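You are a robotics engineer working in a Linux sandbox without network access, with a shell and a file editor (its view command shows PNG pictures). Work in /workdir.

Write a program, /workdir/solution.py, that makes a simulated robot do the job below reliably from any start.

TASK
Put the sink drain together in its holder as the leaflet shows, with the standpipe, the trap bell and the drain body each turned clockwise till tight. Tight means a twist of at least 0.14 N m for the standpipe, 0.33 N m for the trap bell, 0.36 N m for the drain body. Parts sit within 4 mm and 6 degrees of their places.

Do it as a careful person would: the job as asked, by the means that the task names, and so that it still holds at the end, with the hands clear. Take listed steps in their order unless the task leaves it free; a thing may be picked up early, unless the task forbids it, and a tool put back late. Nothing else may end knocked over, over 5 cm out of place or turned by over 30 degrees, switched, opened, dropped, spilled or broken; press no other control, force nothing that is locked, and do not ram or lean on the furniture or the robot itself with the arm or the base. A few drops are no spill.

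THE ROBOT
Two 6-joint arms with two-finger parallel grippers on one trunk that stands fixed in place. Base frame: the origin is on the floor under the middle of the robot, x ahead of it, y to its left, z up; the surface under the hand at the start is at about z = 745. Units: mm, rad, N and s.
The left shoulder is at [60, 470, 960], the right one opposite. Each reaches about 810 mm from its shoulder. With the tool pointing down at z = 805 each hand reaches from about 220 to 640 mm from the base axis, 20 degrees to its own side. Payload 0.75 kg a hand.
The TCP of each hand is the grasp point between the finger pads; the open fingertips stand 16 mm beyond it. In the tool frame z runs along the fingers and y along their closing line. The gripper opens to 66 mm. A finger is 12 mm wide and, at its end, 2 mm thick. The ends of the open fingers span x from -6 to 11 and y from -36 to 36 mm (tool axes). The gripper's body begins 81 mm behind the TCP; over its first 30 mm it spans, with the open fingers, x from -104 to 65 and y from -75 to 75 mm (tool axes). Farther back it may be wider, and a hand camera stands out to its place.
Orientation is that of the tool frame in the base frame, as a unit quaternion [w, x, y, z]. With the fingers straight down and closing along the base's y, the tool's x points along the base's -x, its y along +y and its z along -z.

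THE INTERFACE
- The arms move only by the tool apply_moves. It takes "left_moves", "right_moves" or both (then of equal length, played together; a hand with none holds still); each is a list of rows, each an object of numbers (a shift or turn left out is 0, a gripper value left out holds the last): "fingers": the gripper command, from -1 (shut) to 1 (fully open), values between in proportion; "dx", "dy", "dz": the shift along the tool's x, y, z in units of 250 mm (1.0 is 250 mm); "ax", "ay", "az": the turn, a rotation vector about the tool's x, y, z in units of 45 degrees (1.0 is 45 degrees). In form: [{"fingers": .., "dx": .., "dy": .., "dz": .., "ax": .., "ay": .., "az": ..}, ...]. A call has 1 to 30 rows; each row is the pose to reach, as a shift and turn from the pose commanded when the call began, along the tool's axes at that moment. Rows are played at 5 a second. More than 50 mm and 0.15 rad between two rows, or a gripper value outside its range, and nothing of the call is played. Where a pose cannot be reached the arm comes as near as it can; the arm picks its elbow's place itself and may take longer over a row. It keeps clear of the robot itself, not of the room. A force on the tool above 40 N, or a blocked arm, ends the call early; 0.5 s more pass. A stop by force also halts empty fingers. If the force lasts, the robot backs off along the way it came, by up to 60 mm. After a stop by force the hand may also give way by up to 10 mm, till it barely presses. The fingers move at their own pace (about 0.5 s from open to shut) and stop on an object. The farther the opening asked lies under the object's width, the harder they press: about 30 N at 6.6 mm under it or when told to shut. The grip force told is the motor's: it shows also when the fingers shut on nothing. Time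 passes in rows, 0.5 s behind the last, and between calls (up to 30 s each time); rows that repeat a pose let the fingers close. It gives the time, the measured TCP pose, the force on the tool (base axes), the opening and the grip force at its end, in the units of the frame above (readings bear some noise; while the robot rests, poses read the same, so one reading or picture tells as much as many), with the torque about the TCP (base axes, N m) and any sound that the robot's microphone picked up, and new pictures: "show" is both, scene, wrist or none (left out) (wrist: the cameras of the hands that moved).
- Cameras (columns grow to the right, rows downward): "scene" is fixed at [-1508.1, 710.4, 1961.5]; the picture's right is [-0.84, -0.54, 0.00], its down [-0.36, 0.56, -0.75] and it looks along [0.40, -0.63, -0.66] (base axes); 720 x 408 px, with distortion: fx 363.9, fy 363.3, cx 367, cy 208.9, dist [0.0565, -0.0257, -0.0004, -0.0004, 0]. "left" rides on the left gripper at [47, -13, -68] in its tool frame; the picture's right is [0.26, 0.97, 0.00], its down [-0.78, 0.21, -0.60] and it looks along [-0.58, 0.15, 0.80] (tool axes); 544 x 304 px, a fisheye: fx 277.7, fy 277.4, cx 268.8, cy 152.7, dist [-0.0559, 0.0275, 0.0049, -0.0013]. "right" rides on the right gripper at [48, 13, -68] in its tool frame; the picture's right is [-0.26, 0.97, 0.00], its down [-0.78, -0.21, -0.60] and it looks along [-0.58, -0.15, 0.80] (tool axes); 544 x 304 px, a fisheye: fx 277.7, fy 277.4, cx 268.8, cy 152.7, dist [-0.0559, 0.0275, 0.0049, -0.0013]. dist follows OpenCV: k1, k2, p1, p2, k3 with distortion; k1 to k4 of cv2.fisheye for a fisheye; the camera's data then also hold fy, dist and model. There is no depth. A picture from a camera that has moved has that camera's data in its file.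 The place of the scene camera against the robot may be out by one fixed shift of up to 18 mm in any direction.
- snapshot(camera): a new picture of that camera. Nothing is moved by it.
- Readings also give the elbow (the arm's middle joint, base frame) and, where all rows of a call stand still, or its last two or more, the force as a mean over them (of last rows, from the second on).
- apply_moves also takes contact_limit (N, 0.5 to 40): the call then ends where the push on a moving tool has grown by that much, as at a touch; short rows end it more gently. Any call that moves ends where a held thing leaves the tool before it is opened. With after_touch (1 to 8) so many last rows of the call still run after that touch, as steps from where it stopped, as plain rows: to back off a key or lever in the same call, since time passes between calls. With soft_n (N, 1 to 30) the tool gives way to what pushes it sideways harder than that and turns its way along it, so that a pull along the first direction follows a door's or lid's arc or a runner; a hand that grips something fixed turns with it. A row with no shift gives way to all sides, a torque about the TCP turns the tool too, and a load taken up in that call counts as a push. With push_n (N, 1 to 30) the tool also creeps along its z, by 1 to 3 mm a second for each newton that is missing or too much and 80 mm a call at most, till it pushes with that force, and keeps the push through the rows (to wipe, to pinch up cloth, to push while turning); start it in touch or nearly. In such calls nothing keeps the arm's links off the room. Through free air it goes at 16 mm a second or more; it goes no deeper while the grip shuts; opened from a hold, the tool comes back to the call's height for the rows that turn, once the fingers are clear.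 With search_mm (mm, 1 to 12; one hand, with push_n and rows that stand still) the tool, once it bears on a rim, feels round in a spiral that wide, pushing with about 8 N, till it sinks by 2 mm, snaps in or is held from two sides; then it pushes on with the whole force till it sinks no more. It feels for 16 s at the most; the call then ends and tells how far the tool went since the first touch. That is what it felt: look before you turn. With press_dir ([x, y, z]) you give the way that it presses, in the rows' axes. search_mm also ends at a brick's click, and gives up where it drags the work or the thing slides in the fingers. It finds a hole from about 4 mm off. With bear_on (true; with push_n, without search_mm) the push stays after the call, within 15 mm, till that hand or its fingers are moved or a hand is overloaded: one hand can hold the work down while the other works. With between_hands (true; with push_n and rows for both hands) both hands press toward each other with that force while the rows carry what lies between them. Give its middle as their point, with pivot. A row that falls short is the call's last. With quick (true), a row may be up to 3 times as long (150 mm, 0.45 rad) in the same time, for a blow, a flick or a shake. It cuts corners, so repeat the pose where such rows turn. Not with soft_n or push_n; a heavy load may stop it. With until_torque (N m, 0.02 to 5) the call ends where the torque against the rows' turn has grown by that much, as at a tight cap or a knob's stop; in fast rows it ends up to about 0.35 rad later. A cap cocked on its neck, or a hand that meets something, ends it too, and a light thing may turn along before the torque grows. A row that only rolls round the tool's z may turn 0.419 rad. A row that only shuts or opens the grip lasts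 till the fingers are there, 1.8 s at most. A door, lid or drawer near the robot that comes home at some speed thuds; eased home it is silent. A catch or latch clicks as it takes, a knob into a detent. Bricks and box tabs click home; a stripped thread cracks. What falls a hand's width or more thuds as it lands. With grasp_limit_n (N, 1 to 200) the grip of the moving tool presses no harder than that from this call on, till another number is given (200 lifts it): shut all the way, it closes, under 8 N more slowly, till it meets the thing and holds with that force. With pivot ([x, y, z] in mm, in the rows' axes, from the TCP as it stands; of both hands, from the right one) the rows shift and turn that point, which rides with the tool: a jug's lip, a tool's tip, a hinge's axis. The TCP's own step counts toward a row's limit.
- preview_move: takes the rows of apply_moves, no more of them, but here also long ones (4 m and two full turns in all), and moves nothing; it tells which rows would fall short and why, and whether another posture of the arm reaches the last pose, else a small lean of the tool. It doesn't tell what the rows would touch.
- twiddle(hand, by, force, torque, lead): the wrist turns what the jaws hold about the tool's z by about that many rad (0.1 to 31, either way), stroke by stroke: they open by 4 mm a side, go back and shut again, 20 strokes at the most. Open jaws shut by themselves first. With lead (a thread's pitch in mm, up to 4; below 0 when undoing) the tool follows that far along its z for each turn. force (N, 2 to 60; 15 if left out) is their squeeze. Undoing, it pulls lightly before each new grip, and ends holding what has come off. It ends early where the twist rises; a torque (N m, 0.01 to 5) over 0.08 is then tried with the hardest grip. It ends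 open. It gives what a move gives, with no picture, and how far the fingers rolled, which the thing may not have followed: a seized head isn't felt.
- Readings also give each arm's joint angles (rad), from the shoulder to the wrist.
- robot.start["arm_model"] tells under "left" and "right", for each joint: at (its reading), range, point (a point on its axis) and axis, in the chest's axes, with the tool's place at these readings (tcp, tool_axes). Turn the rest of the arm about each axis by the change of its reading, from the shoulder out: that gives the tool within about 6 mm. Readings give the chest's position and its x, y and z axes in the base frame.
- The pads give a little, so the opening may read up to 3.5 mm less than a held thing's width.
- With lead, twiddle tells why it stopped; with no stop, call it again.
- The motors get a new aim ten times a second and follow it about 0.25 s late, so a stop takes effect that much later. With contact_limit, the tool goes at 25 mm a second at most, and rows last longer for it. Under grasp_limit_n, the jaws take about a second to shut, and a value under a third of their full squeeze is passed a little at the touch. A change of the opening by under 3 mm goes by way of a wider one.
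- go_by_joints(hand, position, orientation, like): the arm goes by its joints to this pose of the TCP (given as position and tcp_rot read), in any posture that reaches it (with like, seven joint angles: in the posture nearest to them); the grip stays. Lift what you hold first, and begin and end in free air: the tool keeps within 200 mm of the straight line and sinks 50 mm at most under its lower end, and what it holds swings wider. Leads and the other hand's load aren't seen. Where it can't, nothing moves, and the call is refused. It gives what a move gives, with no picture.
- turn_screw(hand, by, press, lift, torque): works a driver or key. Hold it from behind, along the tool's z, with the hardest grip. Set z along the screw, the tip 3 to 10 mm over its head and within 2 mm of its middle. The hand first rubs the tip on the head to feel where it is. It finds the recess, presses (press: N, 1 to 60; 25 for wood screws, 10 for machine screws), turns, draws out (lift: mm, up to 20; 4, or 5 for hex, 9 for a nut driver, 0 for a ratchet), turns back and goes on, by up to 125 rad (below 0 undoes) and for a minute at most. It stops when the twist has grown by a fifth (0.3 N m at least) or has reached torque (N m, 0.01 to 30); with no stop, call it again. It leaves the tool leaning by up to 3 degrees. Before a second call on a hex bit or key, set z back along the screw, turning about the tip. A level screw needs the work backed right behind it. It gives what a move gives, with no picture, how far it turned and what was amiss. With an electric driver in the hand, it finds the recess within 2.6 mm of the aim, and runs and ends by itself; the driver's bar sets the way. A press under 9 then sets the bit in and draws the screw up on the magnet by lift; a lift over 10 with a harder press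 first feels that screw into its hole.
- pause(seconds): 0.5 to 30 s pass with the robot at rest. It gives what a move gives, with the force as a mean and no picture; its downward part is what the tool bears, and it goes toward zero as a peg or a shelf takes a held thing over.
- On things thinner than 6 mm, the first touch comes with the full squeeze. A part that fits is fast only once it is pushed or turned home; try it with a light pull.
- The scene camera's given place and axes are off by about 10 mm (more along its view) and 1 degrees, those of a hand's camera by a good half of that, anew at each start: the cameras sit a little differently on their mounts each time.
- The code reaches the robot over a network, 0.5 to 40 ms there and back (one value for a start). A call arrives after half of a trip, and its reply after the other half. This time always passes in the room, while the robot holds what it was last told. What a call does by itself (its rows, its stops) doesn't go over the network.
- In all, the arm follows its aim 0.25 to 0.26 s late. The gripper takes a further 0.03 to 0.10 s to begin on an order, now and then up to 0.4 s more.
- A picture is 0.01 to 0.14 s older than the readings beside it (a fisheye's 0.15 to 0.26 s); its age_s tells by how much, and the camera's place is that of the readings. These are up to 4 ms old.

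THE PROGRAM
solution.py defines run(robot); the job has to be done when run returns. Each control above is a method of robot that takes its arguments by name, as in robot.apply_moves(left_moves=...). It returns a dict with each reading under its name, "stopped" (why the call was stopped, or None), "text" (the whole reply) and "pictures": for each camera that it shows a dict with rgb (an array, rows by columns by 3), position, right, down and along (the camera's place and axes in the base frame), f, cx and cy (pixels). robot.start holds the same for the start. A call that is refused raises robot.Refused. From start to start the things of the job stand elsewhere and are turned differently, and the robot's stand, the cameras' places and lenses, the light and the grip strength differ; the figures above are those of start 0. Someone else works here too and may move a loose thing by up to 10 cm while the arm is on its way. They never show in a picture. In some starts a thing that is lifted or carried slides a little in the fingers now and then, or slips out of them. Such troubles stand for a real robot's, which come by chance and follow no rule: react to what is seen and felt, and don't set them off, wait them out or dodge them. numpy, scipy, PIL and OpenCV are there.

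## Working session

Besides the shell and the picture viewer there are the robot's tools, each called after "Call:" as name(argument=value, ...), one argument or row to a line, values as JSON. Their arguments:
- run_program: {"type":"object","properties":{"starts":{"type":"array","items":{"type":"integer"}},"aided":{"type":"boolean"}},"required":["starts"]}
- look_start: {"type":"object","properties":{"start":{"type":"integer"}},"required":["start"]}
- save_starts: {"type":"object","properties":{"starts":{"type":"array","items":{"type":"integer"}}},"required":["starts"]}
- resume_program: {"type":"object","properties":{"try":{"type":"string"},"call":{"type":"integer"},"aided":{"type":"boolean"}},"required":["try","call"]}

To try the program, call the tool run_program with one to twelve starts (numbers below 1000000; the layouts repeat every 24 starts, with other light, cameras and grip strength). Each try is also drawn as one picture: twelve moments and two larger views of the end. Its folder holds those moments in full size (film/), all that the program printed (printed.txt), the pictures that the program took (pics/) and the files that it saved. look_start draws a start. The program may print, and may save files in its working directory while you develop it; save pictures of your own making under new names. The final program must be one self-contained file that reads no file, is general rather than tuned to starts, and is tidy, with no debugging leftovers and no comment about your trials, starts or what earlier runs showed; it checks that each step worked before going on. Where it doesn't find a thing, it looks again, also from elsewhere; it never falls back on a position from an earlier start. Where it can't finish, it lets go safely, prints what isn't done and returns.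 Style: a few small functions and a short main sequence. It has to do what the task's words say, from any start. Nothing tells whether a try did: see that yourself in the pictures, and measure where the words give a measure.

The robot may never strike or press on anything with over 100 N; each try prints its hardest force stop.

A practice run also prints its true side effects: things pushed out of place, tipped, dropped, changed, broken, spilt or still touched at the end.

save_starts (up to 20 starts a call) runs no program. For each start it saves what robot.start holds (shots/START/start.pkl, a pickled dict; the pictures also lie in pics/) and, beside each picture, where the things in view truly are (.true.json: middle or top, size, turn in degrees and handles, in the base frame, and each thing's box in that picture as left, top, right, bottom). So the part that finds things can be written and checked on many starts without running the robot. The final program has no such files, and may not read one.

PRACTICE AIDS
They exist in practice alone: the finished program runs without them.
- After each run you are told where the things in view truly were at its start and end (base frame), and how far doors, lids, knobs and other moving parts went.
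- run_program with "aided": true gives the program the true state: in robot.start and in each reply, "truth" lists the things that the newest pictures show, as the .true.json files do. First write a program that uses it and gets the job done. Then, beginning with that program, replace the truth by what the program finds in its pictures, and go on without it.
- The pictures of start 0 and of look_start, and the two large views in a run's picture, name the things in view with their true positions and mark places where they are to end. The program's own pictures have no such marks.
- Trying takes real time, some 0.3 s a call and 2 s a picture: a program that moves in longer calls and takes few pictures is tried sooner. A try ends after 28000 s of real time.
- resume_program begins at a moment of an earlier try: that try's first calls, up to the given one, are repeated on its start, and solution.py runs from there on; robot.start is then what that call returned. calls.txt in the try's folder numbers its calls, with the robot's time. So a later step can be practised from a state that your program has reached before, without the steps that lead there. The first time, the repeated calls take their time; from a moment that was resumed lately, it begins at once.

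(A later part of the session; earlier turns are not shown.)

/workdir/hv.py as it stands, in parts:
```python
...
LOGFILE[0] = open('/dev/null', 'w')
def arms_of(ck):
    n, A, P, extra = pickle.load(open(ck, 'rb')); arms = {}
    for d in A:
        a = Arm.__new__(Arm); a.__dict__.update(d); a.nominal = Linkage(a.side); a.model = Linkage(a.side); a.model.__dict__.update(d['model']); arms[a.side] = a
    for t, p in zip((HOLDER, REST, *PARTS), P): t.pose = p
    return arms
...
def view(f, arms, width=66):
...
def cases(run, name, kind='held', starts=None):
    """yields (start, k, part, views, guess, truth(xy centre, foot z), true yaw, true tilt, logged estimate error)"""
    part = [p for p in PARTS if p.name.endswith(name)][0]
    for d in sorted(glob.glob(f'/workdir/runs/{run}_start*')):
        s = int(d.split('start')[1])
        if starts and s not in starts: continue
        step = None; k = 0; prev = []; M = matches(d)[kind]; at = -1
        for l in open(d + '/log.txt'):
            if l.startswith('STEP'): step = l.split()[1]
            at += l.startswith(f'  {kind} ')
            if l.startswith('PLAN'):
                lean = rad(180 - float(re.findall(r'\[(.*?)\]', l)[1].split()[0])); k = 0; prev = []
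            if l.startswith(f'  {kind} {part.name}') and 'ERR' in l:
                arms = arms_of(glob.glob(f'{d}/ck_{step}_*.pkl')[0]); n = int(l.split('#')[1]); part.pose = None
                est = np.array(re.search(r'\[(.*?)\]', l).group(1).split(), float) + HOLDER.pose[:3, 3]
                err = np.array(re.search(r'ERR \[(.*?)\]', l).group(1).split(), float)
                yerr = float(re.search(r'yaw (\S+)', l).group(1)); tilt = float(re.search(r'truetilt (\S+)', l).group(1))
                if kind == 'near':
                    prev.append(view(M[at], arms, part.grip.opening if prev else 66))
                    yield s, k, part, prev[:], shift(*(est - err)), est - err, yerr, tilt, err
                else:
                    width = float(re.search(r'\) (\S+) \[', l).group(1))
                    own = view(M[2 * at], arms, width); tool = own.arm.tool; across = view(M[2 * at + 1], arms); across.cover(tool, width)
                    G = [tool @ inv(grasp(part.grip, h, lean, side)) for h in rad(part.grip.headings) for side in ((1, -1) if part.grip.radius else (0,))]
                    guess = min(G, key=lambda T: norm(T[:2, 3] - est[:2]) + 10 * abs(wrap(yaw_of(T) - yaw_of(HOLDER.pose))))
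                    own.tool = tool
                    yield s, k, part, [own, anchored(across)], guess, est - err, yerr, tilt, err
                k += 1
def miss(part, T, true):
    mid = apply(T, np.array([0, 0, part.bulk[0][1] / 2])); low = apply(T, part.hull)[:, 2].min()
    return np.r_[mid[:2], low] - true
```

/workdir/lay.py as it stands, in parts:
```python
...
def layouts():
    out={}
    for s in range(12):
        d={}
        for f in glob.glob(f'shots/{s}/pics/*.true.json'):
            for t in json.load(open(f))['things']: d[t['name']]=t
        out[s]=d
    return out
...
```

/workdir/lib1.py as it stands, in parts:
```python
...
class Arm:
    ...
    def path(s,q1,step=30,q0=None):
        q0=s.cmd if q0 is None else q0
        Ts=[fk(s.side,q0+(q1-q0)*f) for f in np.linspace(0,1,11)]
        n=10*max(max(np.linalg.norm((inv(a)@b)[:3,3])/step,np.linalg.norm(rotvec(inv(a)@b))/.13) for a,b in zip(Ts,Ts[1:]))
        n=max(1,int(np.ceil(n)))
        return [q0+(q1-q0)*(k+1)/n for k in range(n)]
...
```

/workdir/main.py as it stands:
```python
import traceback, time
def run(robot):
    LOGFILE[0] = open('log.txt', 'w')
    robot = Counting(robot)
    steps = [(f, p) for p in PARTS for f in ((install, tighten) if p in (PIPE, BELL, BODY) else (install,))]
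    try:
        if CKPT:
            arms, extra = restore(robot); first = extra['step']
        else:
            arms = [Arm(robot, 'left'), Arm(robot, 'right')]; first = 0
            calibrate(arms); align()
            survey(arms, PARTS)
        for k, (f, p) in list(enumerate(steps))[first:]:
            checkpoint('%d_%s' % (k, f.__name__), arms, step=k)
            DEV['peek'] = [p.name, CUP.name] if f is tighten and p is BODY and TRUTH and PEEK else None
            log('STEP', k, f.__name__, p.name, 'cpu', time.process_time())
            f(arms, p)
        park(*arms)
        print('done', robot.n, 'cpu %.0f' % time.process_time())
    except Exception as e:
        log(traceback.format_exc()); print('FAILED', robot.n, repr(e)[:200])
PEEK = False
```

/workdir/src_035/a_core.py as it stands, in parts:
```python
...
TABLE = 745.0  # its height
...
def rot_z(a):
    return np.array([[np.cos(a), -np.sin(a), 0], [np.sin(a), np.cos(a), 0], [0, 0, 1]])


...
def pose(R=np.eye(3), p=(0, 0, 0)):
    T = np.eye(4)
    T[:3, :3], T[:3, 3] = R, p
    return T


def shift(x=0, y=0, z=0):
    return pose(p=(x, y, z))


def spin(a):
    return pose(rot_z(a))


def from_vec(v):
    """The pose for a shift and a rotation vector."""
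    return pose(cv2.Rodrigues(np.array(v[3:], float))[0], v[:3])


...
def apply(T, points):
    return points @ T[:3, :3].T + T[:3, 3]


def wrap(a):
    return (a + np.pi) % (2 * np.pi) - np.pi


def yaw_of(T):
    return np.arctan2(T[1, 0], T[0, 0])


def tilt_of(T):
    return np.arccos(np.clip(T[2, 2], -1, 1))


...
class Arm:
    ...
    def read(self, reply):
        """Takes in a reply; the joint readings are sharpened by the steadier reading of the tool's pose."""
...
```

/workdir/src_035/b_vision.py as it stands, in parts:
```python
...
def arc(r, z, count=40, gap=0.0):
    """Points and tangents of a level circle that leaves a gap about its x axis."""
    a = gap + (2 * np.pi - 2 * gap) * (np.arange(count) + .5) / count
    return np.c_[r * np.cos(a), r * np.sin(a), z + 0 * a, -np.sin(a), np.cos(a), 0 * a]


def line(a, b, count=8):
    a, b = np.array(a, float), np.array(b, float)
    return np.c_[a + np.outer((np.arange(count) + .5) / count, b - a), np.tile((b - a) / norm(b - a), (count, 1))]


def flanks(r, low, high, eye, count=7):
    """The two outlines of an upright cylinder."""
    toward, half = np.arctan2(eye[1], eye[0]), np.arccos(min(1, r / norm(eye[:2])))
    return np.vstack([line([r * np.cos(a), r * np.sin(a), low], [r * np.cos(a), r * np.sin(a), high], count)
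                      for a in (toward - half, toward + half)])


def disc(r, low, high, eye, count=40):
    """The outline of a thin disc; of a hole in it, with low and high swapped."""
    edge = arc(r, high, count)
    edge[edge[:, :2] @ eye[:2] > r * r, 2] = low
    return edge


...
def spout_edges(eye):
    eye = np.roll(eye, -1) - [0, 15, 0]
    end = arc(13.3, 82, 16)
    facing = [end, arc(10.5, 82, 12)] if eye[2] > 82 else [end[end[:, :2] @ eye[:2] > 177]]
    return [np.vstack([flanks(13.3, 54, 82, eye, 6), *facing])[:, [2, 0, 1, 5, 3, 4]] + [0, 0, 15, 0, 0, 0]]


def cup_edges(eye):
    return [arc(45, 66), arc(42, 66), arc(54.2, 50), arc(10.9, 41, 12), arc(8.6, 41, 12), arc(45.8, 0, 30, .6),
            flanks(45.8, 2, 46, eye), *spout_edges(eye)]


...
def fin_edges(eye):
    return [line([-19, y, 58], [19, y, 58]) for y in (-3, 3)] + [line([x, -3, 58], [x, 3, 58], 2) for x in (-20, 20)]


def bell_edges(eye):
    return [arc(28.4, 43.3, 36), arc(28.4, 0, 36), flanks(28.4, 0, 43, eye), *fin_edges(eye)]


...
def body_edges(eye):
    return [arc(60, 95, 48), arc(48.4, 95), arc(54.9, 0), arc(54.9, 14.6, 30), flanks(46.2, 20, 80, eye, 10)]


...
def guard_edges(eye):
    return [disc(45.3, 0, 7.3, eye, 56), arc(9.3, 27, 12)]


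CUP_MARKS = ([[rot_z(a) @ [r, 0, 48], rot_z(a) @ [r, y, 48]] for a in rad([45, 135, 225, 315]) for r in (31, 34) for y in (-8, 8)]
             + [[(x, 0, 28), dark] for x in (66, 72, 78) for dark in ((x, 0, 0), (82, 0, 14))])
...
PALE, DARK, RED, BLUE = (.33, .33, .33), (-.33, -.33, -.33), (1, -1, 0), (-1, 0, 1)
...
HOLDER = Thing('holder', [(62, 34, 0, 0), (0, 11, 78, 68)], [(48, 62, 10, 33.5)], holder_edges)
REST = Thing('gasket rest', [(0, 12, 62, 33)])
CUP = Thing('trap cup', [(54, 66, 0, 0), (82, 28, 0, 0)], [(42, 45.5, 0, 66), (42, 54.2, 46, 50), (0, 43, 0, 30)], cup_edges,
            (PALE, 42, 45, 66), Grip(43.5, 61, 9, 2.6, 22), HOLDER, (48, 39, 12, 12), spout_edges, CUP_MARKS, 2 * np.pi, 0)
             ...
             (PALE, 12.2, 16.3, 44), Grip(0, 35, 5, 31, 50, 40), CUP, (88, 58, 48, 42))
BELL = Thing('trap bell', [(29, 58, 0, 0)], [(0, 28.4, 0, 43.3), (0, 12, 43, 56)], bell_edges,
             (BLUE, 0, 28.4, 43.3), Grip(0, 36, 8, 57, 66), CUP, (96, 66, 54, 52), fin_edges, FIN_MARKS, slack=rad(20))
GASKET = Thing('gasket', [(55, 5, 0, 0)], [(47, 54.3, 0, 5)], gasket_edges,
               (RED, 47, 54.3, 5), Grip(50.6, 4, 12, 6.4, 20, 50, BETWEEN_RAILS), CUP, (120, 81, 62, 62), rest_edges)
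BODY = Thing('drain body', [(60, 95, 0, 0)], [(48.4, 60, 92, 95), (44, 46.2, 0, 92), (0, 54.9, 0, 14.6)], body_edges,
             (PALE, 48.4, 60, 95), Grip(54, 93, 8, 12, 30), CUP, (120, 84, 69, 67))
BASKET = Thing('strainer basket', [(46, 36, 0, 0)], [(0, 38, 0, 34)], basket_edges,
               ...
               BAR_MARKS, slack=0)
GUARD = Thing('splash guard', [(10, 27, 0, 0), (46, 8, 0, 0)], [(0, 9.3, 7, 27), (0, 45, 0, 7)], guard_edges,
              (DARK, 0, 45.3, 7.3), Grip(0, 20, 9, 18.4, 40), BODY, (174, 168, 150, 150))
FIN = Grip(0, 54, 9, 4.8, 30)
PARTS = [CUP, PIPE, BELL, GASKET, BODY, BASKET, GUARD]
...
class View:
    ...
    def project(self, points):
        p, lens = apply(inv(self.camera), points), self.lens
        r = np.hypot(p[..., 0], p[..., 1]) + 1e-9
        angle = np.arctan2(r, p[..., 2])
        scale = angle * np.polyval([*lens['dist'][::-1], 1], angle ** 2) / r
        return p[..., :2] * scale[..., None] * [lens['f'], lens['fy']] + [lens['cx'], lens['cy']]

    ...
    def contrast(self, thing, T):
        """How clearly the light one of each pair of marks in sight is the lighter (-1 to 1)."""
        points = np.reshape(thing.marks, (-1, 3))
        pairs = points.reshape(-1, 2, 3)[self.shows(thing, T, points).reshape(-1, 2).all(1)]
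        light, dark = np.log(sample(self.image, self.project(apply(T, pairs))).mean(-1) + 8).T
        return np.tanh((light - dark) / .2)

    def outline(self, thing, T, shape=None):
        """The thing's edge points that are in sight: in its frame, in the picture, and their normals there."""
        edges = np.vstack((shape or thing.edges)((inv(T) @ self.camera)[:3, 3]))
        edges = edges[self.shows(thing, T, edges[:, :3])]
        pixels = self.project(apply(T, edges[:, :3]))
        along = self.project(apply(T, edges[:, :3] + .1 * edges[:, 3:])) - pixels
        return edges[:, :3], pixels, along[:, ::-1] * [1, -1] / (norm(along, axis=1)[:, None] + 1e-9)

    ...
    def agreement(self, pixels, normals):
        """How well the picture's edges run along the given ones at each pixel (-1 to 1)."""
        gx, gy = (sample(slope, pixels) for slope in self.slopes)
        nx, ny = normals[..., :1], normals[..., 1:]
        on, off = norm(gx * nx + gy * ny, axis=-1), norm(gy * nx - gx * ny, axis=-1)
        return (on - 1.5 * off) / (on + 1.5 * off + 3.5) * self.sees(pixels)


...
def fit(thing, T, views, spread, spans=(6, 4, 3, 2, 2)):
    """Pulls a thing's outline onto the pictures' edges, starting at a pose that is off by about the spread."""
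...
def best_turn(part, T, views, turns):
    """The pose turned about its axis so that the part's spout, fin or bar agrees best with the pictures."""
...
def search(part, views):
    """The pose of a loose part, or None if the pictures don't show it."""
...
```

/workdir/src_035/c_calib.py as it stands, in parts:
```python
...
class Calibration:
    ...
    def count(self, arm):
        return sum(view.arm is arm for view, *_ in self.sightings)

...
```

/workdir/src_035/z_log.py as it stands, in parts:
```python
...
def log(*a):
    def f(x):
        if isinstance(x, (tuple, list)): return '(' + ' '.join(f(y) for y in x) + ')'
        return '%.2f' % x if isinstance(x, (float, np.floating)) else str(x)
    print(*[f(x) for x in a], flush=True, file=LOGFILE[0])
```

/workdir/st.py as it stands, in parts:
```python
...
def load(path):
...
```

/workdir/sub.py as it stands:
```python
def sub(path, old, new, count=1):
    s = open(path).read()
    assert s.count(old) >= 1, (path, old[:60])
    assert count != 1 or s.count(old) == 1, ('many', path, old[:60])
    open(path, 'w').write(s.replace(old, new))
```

View /workdir/v/guard.png

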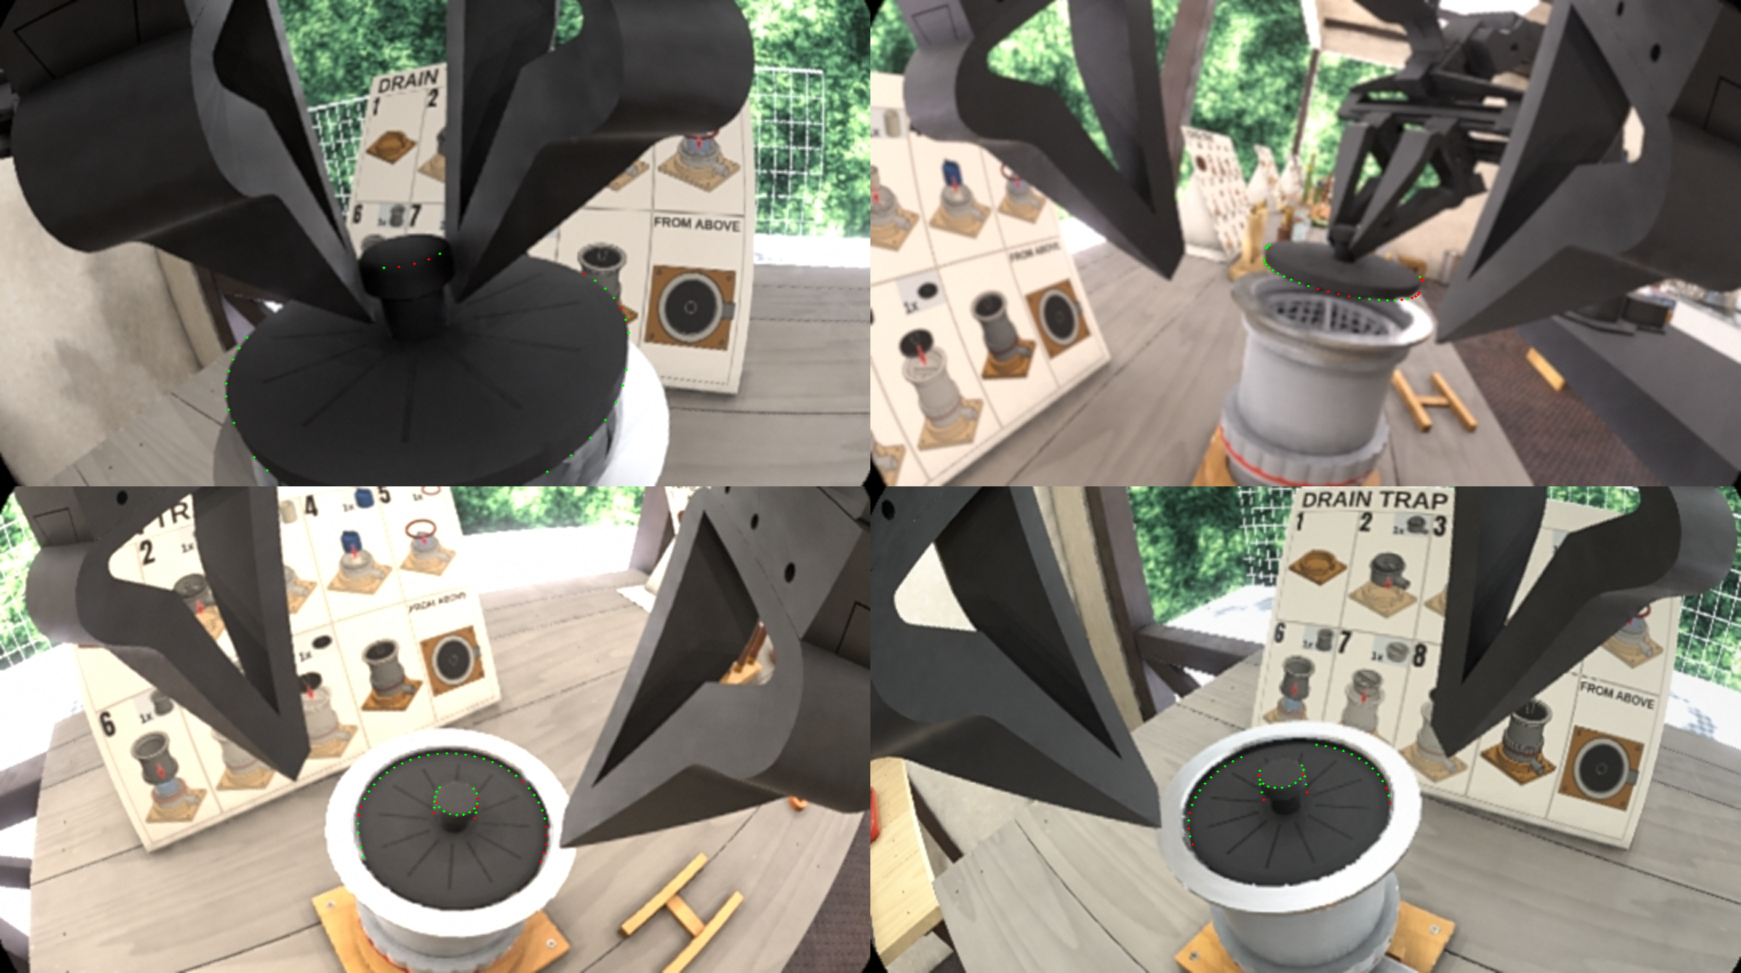

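```bash
cd /workdir; python3 - <<'E'
from sub import sub
V='src/b_vision.py'
sub(V, '''def cup_edges(eye):
    return [arc(45, 66), arc(42, 66), arc(54.2, 50), arc(10.9, 41, 12), arc(8.6, 41, 12), arc(45.8, 0, 30, .6),
            flanks(45.8, 2, 46, eye), *spout_edges(eye)]
''', '''POST_EDGES = [line(rot_z(a) @ [inner, y, low], rot_z(a) @ [outer, y, high], 2) for a in rad([45, 135, 225, 315])
              for y in (-4.1, 4.1) for inner, low, outer, high in ((24, 39.6, 30, 39.6), (30.6, 46, 34, 50.6))]


def cup_edges(eye):
    return [arc(45, 66), arc(42, 66), arc(54.2, 50), arc(10.9, 41, 12), arc(8.6, 41, 12), arc(45.8, 0, 30, .6),
            flanks(45.8, 2, 46, eye), *spout_edges(eye), *POST_EDGES]
''')
sub(V, '''    return [line([-19, y, 58], [19, y, 58]) for y in (-3, 3)] + [line([x, -3, 58], [x, 3, 58], 2) for x in (-20, 20)]''',
'''    return ([line([-19, y, 57.3], [19, y, 57.3]) for y in (-2.8, 2.8)]
            + [line([x, -3, 57.3], [x, 3, 57.3], 2) for x in (-19.3, 19.3)])''')
sub(V, "return [arc(28.4, 43.3, 36), arc(28.4, 0, 36), flanks(28.4, 0, 43, eye), *fin_edges(eye)]", "return [arc(28, 43, 36), arc(29.1, 0, 36), flanks(29.1, 0, 41, eye), *fin_edges(eye)]")
sub(V, "[(0, 28.4, 0, 43.3), (0, 12, 43, 56)]", "[(0, 29, 0, 41), (0, 12, 41, 56)]")
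sub(V, "(BLUE, 0, 28.4, 43.3)", "(BLUE, 0, 28.4, 43)")
sub(V, "return [arc(60, 95, 48), arc(48.4, 95), arc(54.9, 0), arc(54.9, 14.6, 30), flanks(46.2, 20, 80, eye, 10)]", "return [arc(59.9, 95, 48), arc(48.3, 95), arc(48.3, 82, 20), arc(54.8, 0), arc(54.8, 15.1, 30), flanks(46, 20, 76, eye, 10)]")
sub(V, "[(48.4, 60, 92, 95), (44, 46.2, 0, 92), (0, 54.9, 0, 14.6)], body_edges,\n             (PALE", "[(48.3, 60, 92, 95), (48.3, 52, 80, 92), (44, 46, 0, 80), (0, 54.8, 0, 15)],\n             body_edges, (PALE")
sub(V, "return [disc(45.3, 0, 7.3, eye, 56), arc(9.3, 27, 12)]", "return [disc(45.8, 1.1, 6.9, eye, 56), arc(9.5, 26.6, 20)]")
sub(V, "[(0, 9.3, 7, 27), (0, 45, 0, 7)]", "[(0, 9.3, 7, 26.6), (0, 45, 0, 7)]")
sub(V, "(DARK, 0, 45.3, 7.3)", "(DARK, 0, 45.8, 6.9)")
sub('hv.py', "own.tool = tool\n", """if k: guess = tool @ held
                    delta = np.array(re.findall(r'\\[(.*?)\\]', l)[1].split(), float) / [1, 1, 1, 57.3, 57.3, 57.3]; logged = guess @ from_vec(delta)
                    held = inv(tool) @ (logged if float(re.search(r'\\((\\d\\.\\d\\d) ', l).group(1)) > .55 else guess)
                    own.tool = tool; yerr = yaw_of(logged) - rad(yerr)
""")
sub('hv.py', "yield s, k, part, prev[:], shift(*(est - err)), est - err, yerr, tilt, err", "yield s, k, part, prev[:], shift(*(est - err)), est - err, rad(LAY[s % 24][part.name]['yaw'] + 90) + yaw_of(HOLDER.pose), tilt, err")
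sub('hv.py', "def arms_of", "import lay; LAY = lay.layouts()\ndef arms_of")
E
./mk.sh main.py; cat > /tmp/e.py <<'E'
import sys; sys.path.insert(0,'/workdir')
from hv import *
def nudges(pivot):
    for tilt, z in product((0, .12, .24), (0, -4, -8, 4)):
        for a in np.arange(0, 6, np.pi / 4) if tilt else (0,):
            yield shift(*pivot) @ from_vec([0, 0, z, tilt * np.cos(a), tilt * np.sin(a), 0]) @ shift(*-pivot)
for name in sys.argv[1:]:
  print('==',name)
  for s,k,part,views,guess,true,tyaw,tilt,err in cases('035',name):
    if k>1: continue
    pivot=apply(inv(guess)@views[0].tool,np.array([3,0,part.grip.along]))
    F=[fit(part,guess@N,views,[4,4,3,.08,.08,.08],(9,6,4,3,2,2)) for N in nudges(pivot)]
    o=[]
    for f in (max(F[:4],key=lambda f:f.quality),max(F,key=lambda f:f.quality)):
        o.append('q%.2f n%d %s t%.0f y%.1f'%(f.quality,f.count,miss(part,f.pose,true).round(1),np.degrees(tilt_of(f.pose)),np.degrees(wrap(2*(yaw_of(f.pose)-tyaw))/2)*bool(part.marks)))
    if norm(miss(part,f.pose,true))>2 or o[0][:4]!=o[1][:4] or name=='cup': print(s,k,'true t%d'%tilt,' || '.join(o),'' if not part.marks else 'scan y%.1f'%np.degrees(wrap(2*(yaw_of(best_turn(part,f.pose,views,rad(np.arange(-12,12.1,.75))))-tyaw))/2),flush=True)
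E
python3 /tmp/e.py cup body guard > /tmp/r1.txt 2>&1 & python3 /tmp/e.py bell basket pipe gasket > /tmp/r2.txt 2>&1; wait; cat /tmp/r1.txt /tmp/r2.txt | sed 's/  */ /g'
```

```text
== cup
48 0 true t1 q0.73 n253 [-0.6 -0.7 0.2] t1 y-0.1 || q0.73 n253 [-0.6 -0.7 0.2] t1 y-0.1 scan y1.4
48 1 true t0 q0.74 n254 [-0. -0.9 0. ] t0 y-0.4 || q0.74 n254 [-0. -0.9 0. ] t0 y-0.4 scan y0.3
49 0 true t2 q0.63 n220 [0.5 1.3 0.4] t1 y0.3 || q0.63 n218 [0.5 1.3 0.4] t1 y0.7 scan y0.7
49 1 true t0 q0.73 n224 [-0.4 0.7 -0.4] t1 y0.3 || q0.75 n223 [-0.3 0.7 -0.4] t1 y0.5 scan y0.5
50 0 true t1 q0.61 n237 [0.3 0.7 0.2] t1 y-85.7 || q0.61 n239 [0.1 0.6 0.3] t1 y-89.6 scan y87.4
50 1 true t0 q0.66 n232 [0.6 0.4 1. ] t0 y89.9 || q0.66 n232 [0.6 0.4 1. ] t0 y89.9 scan y-89.4
50 0 true t1 q0.69 n190 [-0.5 1.7 1.7] t1 y0.4 || q0.69 n190 [-0.5 1.7 1.7] t1 y0.4 scan y2.6
50 1 true t0 q0.72 n196 [-0.8 1.8 0. ] t0 y0.4 || q0.72 n194 [-0.2 1.2 0.1] t1 y0.8 scan y5.3
50 0 true t1 q0.82 n238 [-0.1 0.5 -0.5] t1 y-0.5 || q0.82 n238 [-0.1 0.5 -0.5] t1 y-0.5 scan y-0.5
50 1 true t0 q0.82 n239 [-0. 0.7 -0.6] t0 y-0.1 || q0.83 n240 [-0.1 0.8 -0.6] t0 y-0.2 scan y0.5
51 0 true t1 q0.83 n226 [-0.6 -0.1 -0.6] t1 y0.2 || q0.84 n226 [-0.6 -0.1 -0.6] t1 y0.1 scan y0.1
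51 1 true t1 q0.84 n230 [-0.1 0.1 -0.1] t0 y0.1 || q0.85 n231 [-0. 0.2 -0.3] t1 y0.0 scan y0.0
52 0 true t1 q0.84 n239 [ 0.6 -0.4 1. ] t0 y-0.2 || q0.84 n239 [ 0.6 -0.4 1. ] t0 y-0.1 scan y1.4
52 1 true t1 q0.81 n240 [-0. 0.3 0.3] t0 y-0.3 || q0.81 n240 [-0. 0.3 0.3] t0 y-0.3 scan y0.4
53 0 true t1 q0.77 n193 [-0.5 0.3 0.3] t1 y-0.3 || q0.77 n193 [-0.5 0.3 0.3] t1 y-0.3 scan y-1.1
53 1 true t1 q0.79 n177 [-0.9 0.5 0.8] t1 y-0.9 || q0.79 n177 [-0.9 0.5 0.8] t1 y-0.9 scan y-0.9
54 0 true t3 q0.66 n254 [-0.3 -1.3 1.9] t3 y-0.2 || q0.71 n254 [-0.4 -1.1 1.7] t3 y-0.2 scan y-0.2
54 1 true t0 q0.71 n254 [-1.3 -1. 0.2] t1 y-0.4 || q0.71 n254 [-1.3 -1. 0.2] t1 y-0.4 scan y0.3
55 0 true t1 q0.80 n209 [-0.3 0. -0.2] t1 y-0.8 || q0.83 n208 [-0.3 0. -0.2] t1 y-0.8 scan y-0.1
55 1 true t0 q0.79 n207 [-0.8 0.5 0.1] t0 y-0.4 || q0.81 n208 [-0.8 0.5 0. ] t0 y-0.4 scan y0.3
56 0 true t4 q0.66 n231 [0.9 0.5 0.3] t3 y89.4 || q0.66 n231 [0.9 0.5 0.3] t3 y89.4 scan y-89.1
56 1 true t2 q0.65 n231 [0.9 0.5 0.6] t2 y-89.9 || q0.65 n231 [0.9 0.5 0.6] t2 y-89.9 scan y-89.2
56 0 true t2 q0.66 n205 [0.5 1.7 2.1] t2 y0.1 || q0.71 n205 [-0.1 1.4 2.6] t2 y-0.4 scan y-7.9
56 1 true t0 q0.74 n211 [-0.2 0.9 0.4] t0 y-0.3 || q0.74 n211 [-0.2 0.9 0.4] t0 y-0.3 scan y-2.6
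57 0 true t3 q0.82 n201 [-0.7 -0.5 0.6] t3 y-0.3 || q0.83 n201 [-0.7 -0.6 0.5] t3 y-0.2 scan y-0.2
57 1 true t0 q0.81 n203 [ 0.3 -0.3 -0.5] t0 y-0.6 || q0.82 n203 [ 0.3 -0.4 -0.4] t0 y-0.5 scan y-0.5
58 0 true t1 q0.83 n237 [ 0. -0.9 0.6] t1 y-0.1 || q0.84 n237 [ 0. -0.9 0.6] t1 y-0.1 scan y-0.1
58 1 true t0 q0.81 n235 [-0.5 -1. 0.4] t0 y-0.8 || q0.81 n235 [-0.5 -1. 0.4] t0 y-0.8 scan y-0.8
59 0 true t1 q0.81 n241 [-0.1 0. 1.6] t1 y-0.7 || q0.82 n241 [-0.1 0.1 1.5] t1 y-0.7 scan y-1.4
59 1 true t0 q0.87 n232 [-0. -0.6 0.5] t0 y-0.1 || q0.87 n232 [-0. -0.6 0.5] t0 y-0.1 scan y0.7
== body
49 0 true t2 q0.67 n179 [-0.6 2.1 0.1] t2 y0.0 || q0.67 n179 [-0.6 2.1 0.1] t2 y0.0 
51 0 true t1 q0.68 n163 [-0. -2.2 -2.7] t1 y-0.0 || q0.68 n163 [-0. -2.2 -2.7] t1 y-0.0 
52 0 true t11 q0.50 n174 [10.2 -4.6 22.8] t2 y0.0 || q0.64 n173 [-0.1 1.3 3.4] t12 y-0.0 
52 1 true t6 q0.49 n175 [ 6.7 -1. 6.9] t2 y-0.0 || q0.77 n177 [-0.2 0.4 2.6] t6 y-0.0 
54 0 true t12 q0.40 n155 [ 8.1 -4.4 19.9] t1 y-0.0 || q0.75 n154 [0.3 1. 7.1] t12 y-0.0 
54 1 true t6 q0.53 n152 [-0.5 -3.4 0.3] t4 y-0.0 || q0.75 n157 [-0. 0.6 3.2] t6 y0.0 
56 0 true t8 q0.49 n153 [-6.9 2.4 13.1] t1 y-0.0 || q0.80 n176 [ 0.4 -1.3 0.9] t9 y-0.0 
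56 1 true t4 q0.78 n177 [ 0.1 -0.4 0.9] t4 y-0.0 || q0.83 n177 [ 0.1 -0.5 0.8] t4 y-0.0 
59 1 true t0 q0.60 n188 [ 1.5 -3. -3.1] t1 y-0.0 || q0.83 n186 [ 0.3 -0.8 -0.5] t0 y0.0 
== guard
49 0 true t0 q0.74 n83 [-1.3 1.9 -0.5] t0 y0.0 || q0.75 n83 [-1.3 1.9 -0.5] t0 y0.0 
56 0 true t1 q0.86 n74 [ 0.9 -0.2 -0.1] t1 y0.0 || q0.90 n74 [ 0.9 -0.2 0.2] t1 y0.0 
56 1 true t0 q0.88 n74 [ 0.2 -0. -0.7] t0 y0.0 || q0.90 n74 [ 0.2 -0. -0.6] t0 y0.0 
58 1 true t1 q0.88 n88 [-0.8 0.3 -0.3] t1 y0.0 || q0.90 n87 [-0.8 0.3 -0.3] t1 y0.0 
59 0 true t0 q0.89 n72 [-0.6 -0.4 0.1] t1 y0.0 || q0.93 n72 [-0.6 -0.4 0.3] t1 y0.0 
== bell
48 0 true t1 q0.78 n101 [-0.6 -0.1 0.6] t0 y4.2 || q0.80 n100 [-0.6 -0.1 0.6] t0 y6.1 scan y18.1
52 1 true t1 q0.69 n86 [0.4 0.3 1. ] t1 y1.6 || q0.72 n88 [0.4 0.3 1. ] t0 y-2.2 scan y9.8
55 0 true t0 q0.66 n98 [-0.6 -0.4 -0. ] t1 y-9.5 || q0.74 n98 [-1.2 -0.5 0.1] t1 y-4.4 scan y-14.9
55 1 true t2 q0.76 n83 [-1.3 -0.5 0.3] t1 y-7.3 || q0.81 n84 [-1.3 -0.6 0.2] t1 y-4.8 scan y-10.8
57 0 true t1 q0.69 n91 [-0.1 -0.7 0.6] t1 y-0.9 || q0.75 n88 [-0.1 -0.7 0.8] t1 y-5.7 scan y-17.7
59 0 true t0 q0.69 n99 [ 0. -0.7 -0. ] t1 y-4.8 || q0.77 n100 [ 0. -0.7 0.1] t0 y-4.7 scan y-9.2
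== basket
49 1 true t1 q0.64 n119 [-0.1 0.8 -3.8] t3 y1.8 || q0.73 n116 [-0.7 1.3 -0.7] t1 y2.2 scan y-6.0
50 0 true t1 q0.61 n107 [-1.5 1.6 0.5] t1 y-1.1 || q0.61 n107 [-1.5 1.6 0.5] t1 y-1.1 scan y-5.6
51 1 true t3 q0.53 n110 [ 0.7 -0.7 0.9] t0 y-1.5 || q0.64 n108 [ 0.7 -0.2 -0.4] t3 y-0.3 scan y-7.1
52 0 true t6 q0.82 n116 [-0.4 0.2 1.2] t6 y5.2 || q0.92 n117 [-0.4 0.1 0.6] t7 y0.1 scan y1.6
52 1 true t1 q0.88 n121 [-0.7 0. -0.5] t1 y0.2 || q0.90 n121 [-0.7 0.1 -0.5] t1 y0.1 scan y-5.9
54 0 true t0 q0.78 n98 [ 0.1 1.1 -0.3] t1 y3.7 || q0.80 n100 [-0.3 0.9 0.3] t0 y1.2 scan y1.2
55 1 true t1 q0.78 n96 [-1.3 0.9 0.7] t0 y0.4 || q0.83 n95 [-1.6 0.6 0.6] t1 y0.5 scan y-1.7
57 0 true t1 q0.58 n106 [-1.4 -1. -0.2] t1 y-0.2 || q0.63 n106 [-1.4 -0.9 -0.3] t1 y-0.2 scan y-0.9
57 1 true t1 q0.54 n112 [ 0.7 -0.9 -3.2] t2 y0.9 || q0.68 n68 [-1. -3.6 -0.3] t11 y-1.3 scan y-1.3
58 1 true t0 q0.54 n121 [ 0.5 0. -10.1] t4 y0.8 || q0.80 n123 [-0.9 -0.2 -0.5] t0 y-0.5 scan y-0.5
59 0 true t0 q0.62 n114 [-0.6 -1.9 -0.3] t0 y0.7 || q0.62 n114 [-0.6 -1.9 -0.3] t0 y0.7 scan y9.7
== pipe
48 1 true t0 q0.86 n69 [-0.9 0.2 -0.2] t0 y-0.0 || q0.90 n70 [-1. 0.2 -0.2] t1 y-0.0 
49 1 true t1 q0.89 n65 [-1. 1.1 -0.5] t0 y-0.0 || q0.94 n65 [-1. 1.1 -0.5] t0 y-0.0 
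55 1 true t1 q0.65 n69 [-1.2 -0.3 0.1] t1 y-0.0 || q0.75 n67 [-0.1 -1.5 -3.1] t2 y-0.0 
57 1 true t1 q0.79 n66 [ 0. -0.8 -0.2] t0 y-0.0 || q0.85 n66 [-0. -0.8 -0.1] t0 y0.0 
== gasket
49 0 true t1 q0.81 n124 [-1.8 1.2 0.4] t1 y0.0 || q0.82 n124 [-1.8 1.2 0.4] t1 y0.0 
53 1 true t1 q0.49 n86 [ 5.6 -9.4 1.2] t3 y-0.0 || q0.49 n86 [ 5.6 -9.4 1.2] t3 y-0.0 
55 1 true t1 q0.70 n88 [-2.4 -4. 2.2] t2 y-0.0 || q0.81 n88 [-1.2 -2. 3.3] t0 y-0.0 
56 0 true t1 q0.95 n116 [-0. 1. 1.9] t1 y-0.0 || q0.95 n116 [-0. 1. 1.9] t1 y-0.0 
56 1 true t0 q0.57 n113 [ 0.6 -4.8 -3.1] t1 y-0.0 || q0.94 n109 [0.3 0.1 1.4] t0 y-0.0 
57 1 true t0 q0.90 n109 [-0.7 -2.2 -1.4] t0 y-0.0 || q0.92 n109 [-0.7 -2.2 -1.5] t0 y-0.0 
58 1 true t0 q0.67 n92 [-1.7 4.1 -3.6] t5 y0.0 || q0.67 n92 [-1.7 4.1 -3.6] t5 y0.0 
59 1 true t1 q0.73 n108 [0.1 0.7 1.1] t2 y0.0 || q0.98 n109 [-0.4 -0.6 -0.4] t1 y0.0 
```

```bash
cd /workdir; cat >> hv.py <<'E'
def surveys(runs=('027', '035')):
    """yields (start, views, true poses by name); HOLDER.pose is set"""
    import sv
    for run in runs:
        for d in sorted(glob.glob(f'/workdir/runs/{run}_start*')):
            s = int(d.split('start')[1])
            if run == '027':
                views, arms, T = sv.load(s); views = views[:6]; HOLDER.pose = T['holder']
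            else:
                arms = arms_of(glob.glob(f'{d}/ck_0_*.pkl')[0])
                P = [f for f in sorted(glob.glob(d + '/pics/*.png')) if '000_' not in f]; n = open(d + '/log.txt').read().count('\nholder ') + 1
                views = [view(f, arms) for f in P[n:n + 6]]
                W = HOLDER.pose @ inv(shift(*sv.HOLD[s % 24], TABLE) @ spin(-np.pi / 2)); T = {}
                for name, t in lay.layouts()[s % 24].items():
                    Q = pose(rot_z(rad(t['yaw'])), t['centre'][:2] + [t['foot_top_z'][0]]); T[name] = W @ (Q @ shift(-14) if name == 'trap cup' else Q)
            for p in (REST, *PARTS): p.pose = None
            yield s, views, T
E
cat > /tmp/g.py <<'E'
import sys; sys.path.insert(0,'/workdir')
from hv import *
A=np.arange(0,360,3)
def curves(T,views):
    out=[]
    for a in rad(A):
        P=T@spin(a)
        e=np.concatenate([v.agreement(*v.outline(CUP,P,spout_edges)[1:]) for v in views])
        p=np.concatenate([v.agreement(*v.outline(CUP,P,lambda eye:POST_EDGES)[1:]) for v in views])
        CUP.marks=CUP_MARKS[:16]; m=np.concatenate([v.contrast(CUP,P) for v in views])
        CUP.marks=CUP_MARKS[16:]; k=np.concatenate([v.contrast(CUP,P) for v in views]); CUP.marks=CUP_MARKS
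        out.append([e.sum(),len(e),p.sum(),len(p),m.sum(),len(m),k.sum(),len(k)])
    return np.array(out)
R={}
if sys.argv[1]=='s':
    for s,views,T in surveys():
        f=fit(CUP,shift(1,-1)@T[CUP.name]@spin(1.5),views,[4,4,.02,.0001,.0001,.001]); P=pose(T[CUP.name][:3,:3],f.pose[:3,3])
        R['s',s]=curves(P,views)
else:
    for s,k,part,views,guess,true,tyaw,tilt,err in cases('035','cup','near'):
        if k==0 and tilt==0 and ('n',s) not in R:
            f=fit(CUP,guess@spin(tyaw+1.5),views,[4,4,3,.004,.004,.001]); R['n',s]=curves(pose(rot_z(tyaw),f.pose[:3,3]),views)
pickle.dump(R,open('/tmp/cur_%s.pkl'%sys.argv[1],'wb'))
E
python3 /tmp/g.py s & python3 /tmp/g.py n; wait; cat > /tmp/h.py <<'E'
import pickle,numpy as np
np.set_printoptions(precision=2,suppress=True,linewidth=200)
R={**pickle.load(open('/tmp/cur_s.pkl','rb')),**pickle.load(open('/tmp/cur_n.pkl','rb'))}
A=np.arange(0,360,3);near=np.minimum(A,360-A)<=9
V={'old':lambda e,ne,p,n_,m,nm,k,nk:e/(ne+12)+(m+k)/(nm+nk+8),
   'spout':lambda e,ne,p,n_,m,nm,k,nk:e/(ne+12),
   'spout+posts':lambda e,ne,p,n_,m,nm,k,nk:e/(ne+12)+p/(n_+12),
   'spout+pm':lambda e,ne,p,n_,m,nm,k,nk:e/(ne+12)+m/(nm+8),
   'joint':lambda e,ne,p,n_,m,nm,k,nk:(e+p)/(ne+n_+12)+(m+k)/(nm+nk+8),
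   'sep':lambda e,ne,p,n_,m,nm,k,nk:e/(ne+12)+m/(nm+8)+k/(nk+8),
   'seph':lambda e,ne,p,n_,m,nm,k,nk:e/(ne+12)+m/(nm+8)+.5*k/(nk+8)}
print(list(R))
for n,f in V.items():
    M=np.array([(lambda s:s[near].max()-s[~near].max())(f(*c.T)) for c in R.values()]);print(n,'min %.2f'%M.min(),np.sort(M)[:6],'mean %.2f'%M.mean(),list(R)[M.argmin()])
E
python3 /tmp/h.py
```

```text
[('s', 0), ('s', 1), ('s', 10), ('s', 11), ('s', 2), ('s', 3), ('s', 4), ('s', 5), ('s', 6), ('s', 7), ('s', 8), ('s', 9), ('s', 48), ('s', 49), ('s', 50), ('s', 51), ('s', 52), ('s', 53), ('s', 54), ('s', 55), ('s', 56), ('s', 57), ('s', 58), ('s', 59), ('n', 48), ('n', 49), ('n', 50), ('n', 51), ('n', 52), ('n', 53), ('n', 54), ('n', 55), ('n', 56), ('n', 57), ('n', 58), ('n', 59)]
old min -0.10 [-0.1  -0.03 -0.02 -0.01 -0.    0.01] mean 0.14 ('n', 59)
spout min -0.13 [-0.13 -0.12 -0.12 -0.12 -0.1  -0.08] mean 0.01 ('n', 59)
spout+posts min -0.13 [-0.13 -0.13 -0.08 -0.06 -0.05 -0.04] mean 0.07 ('s', 51)
spout+pm min -0.13 [-0.13 -0.1  -0.08 -0.08 -0.03 -0.02] mean 0.07 ('s', 50)
joint min -0.10 [-0.1  -0.06 -0.04 -0.03 -0.02 -0.01] mean 0.05 ('s', 49)
sep min -0.22 [-0.22 -0.12 -0.1  -0.01  0.04  0.04] mean 0.44 ('n', 53)
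seph min -0.10 [-0.1  -0.1  -0.02 -0.01  0.04  0.05] mean 0.26 ('n', 59)
```

```bash
cd /workdir; cat > /tmp/i.py <<'E'
import sys; sys.path.insert(0,'/workdir')
from hv import *
def crop(v,T,H=60,S=4,shape=spout_edges):
    c=v.project(apply(T,np.array([35,0,25.]))).astype(int)
    I=cv2.copyMakeBorder(v.lens['rgb'][:,:,::-1],200,200,200,200,0)[c[1]+200-H:c[1]+200+H,c[0]+200-H:c[0]+200+H]
    if I.shape[:2]!=(2*H,2*H): return np.zeros((2*H*S,2*H*S,3),np.uint8)
    I=cv2.resize(I,None,fx=S,fy=S,interpolation=cv2.INTER_CUBIC)
    _,px,n=v.outline(CUP,T,shape); a=v.agreement(px,n)
    for u,w in zip(px,a): cv2.circle(I,tuple(np.round(((u-c+H+.5)*S-.5)*16).astype(int)),20,(0,255,0) if w>.15 else (0,0,255),-1,cv2.LINE_AA,4)
    return cv2.rotate(I,cv2.ROTATE_180)
out=[]
for s,k,part,views,guess,true,tyaw,tilt,err in cases('035','cup','near',(59,53,50,56)):
    if k==0 and tilt==0:
        f=fit(CUP,guess@spin(tyaw),views,[4,4,3,.004,.004,.001]); out.append(crop(views[0],f.pose,80,3))
for s,views,T in surveys(('035',)):
    if s in (50,56,51):
        f=fit(CUP,T[CUP.name],views,[4,4,.02,.0001,.0001,.001])
        out+=[crop(v,f.pose,40,6) for v in views[:4]]
cv2.imwrite('/workdir/v/a.png',np.vstack([np.hstack(out[i:i+4]) for i in (0,4,8,12)]))
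E
python3 /tmp/i.py
```

```text
(no output)
```

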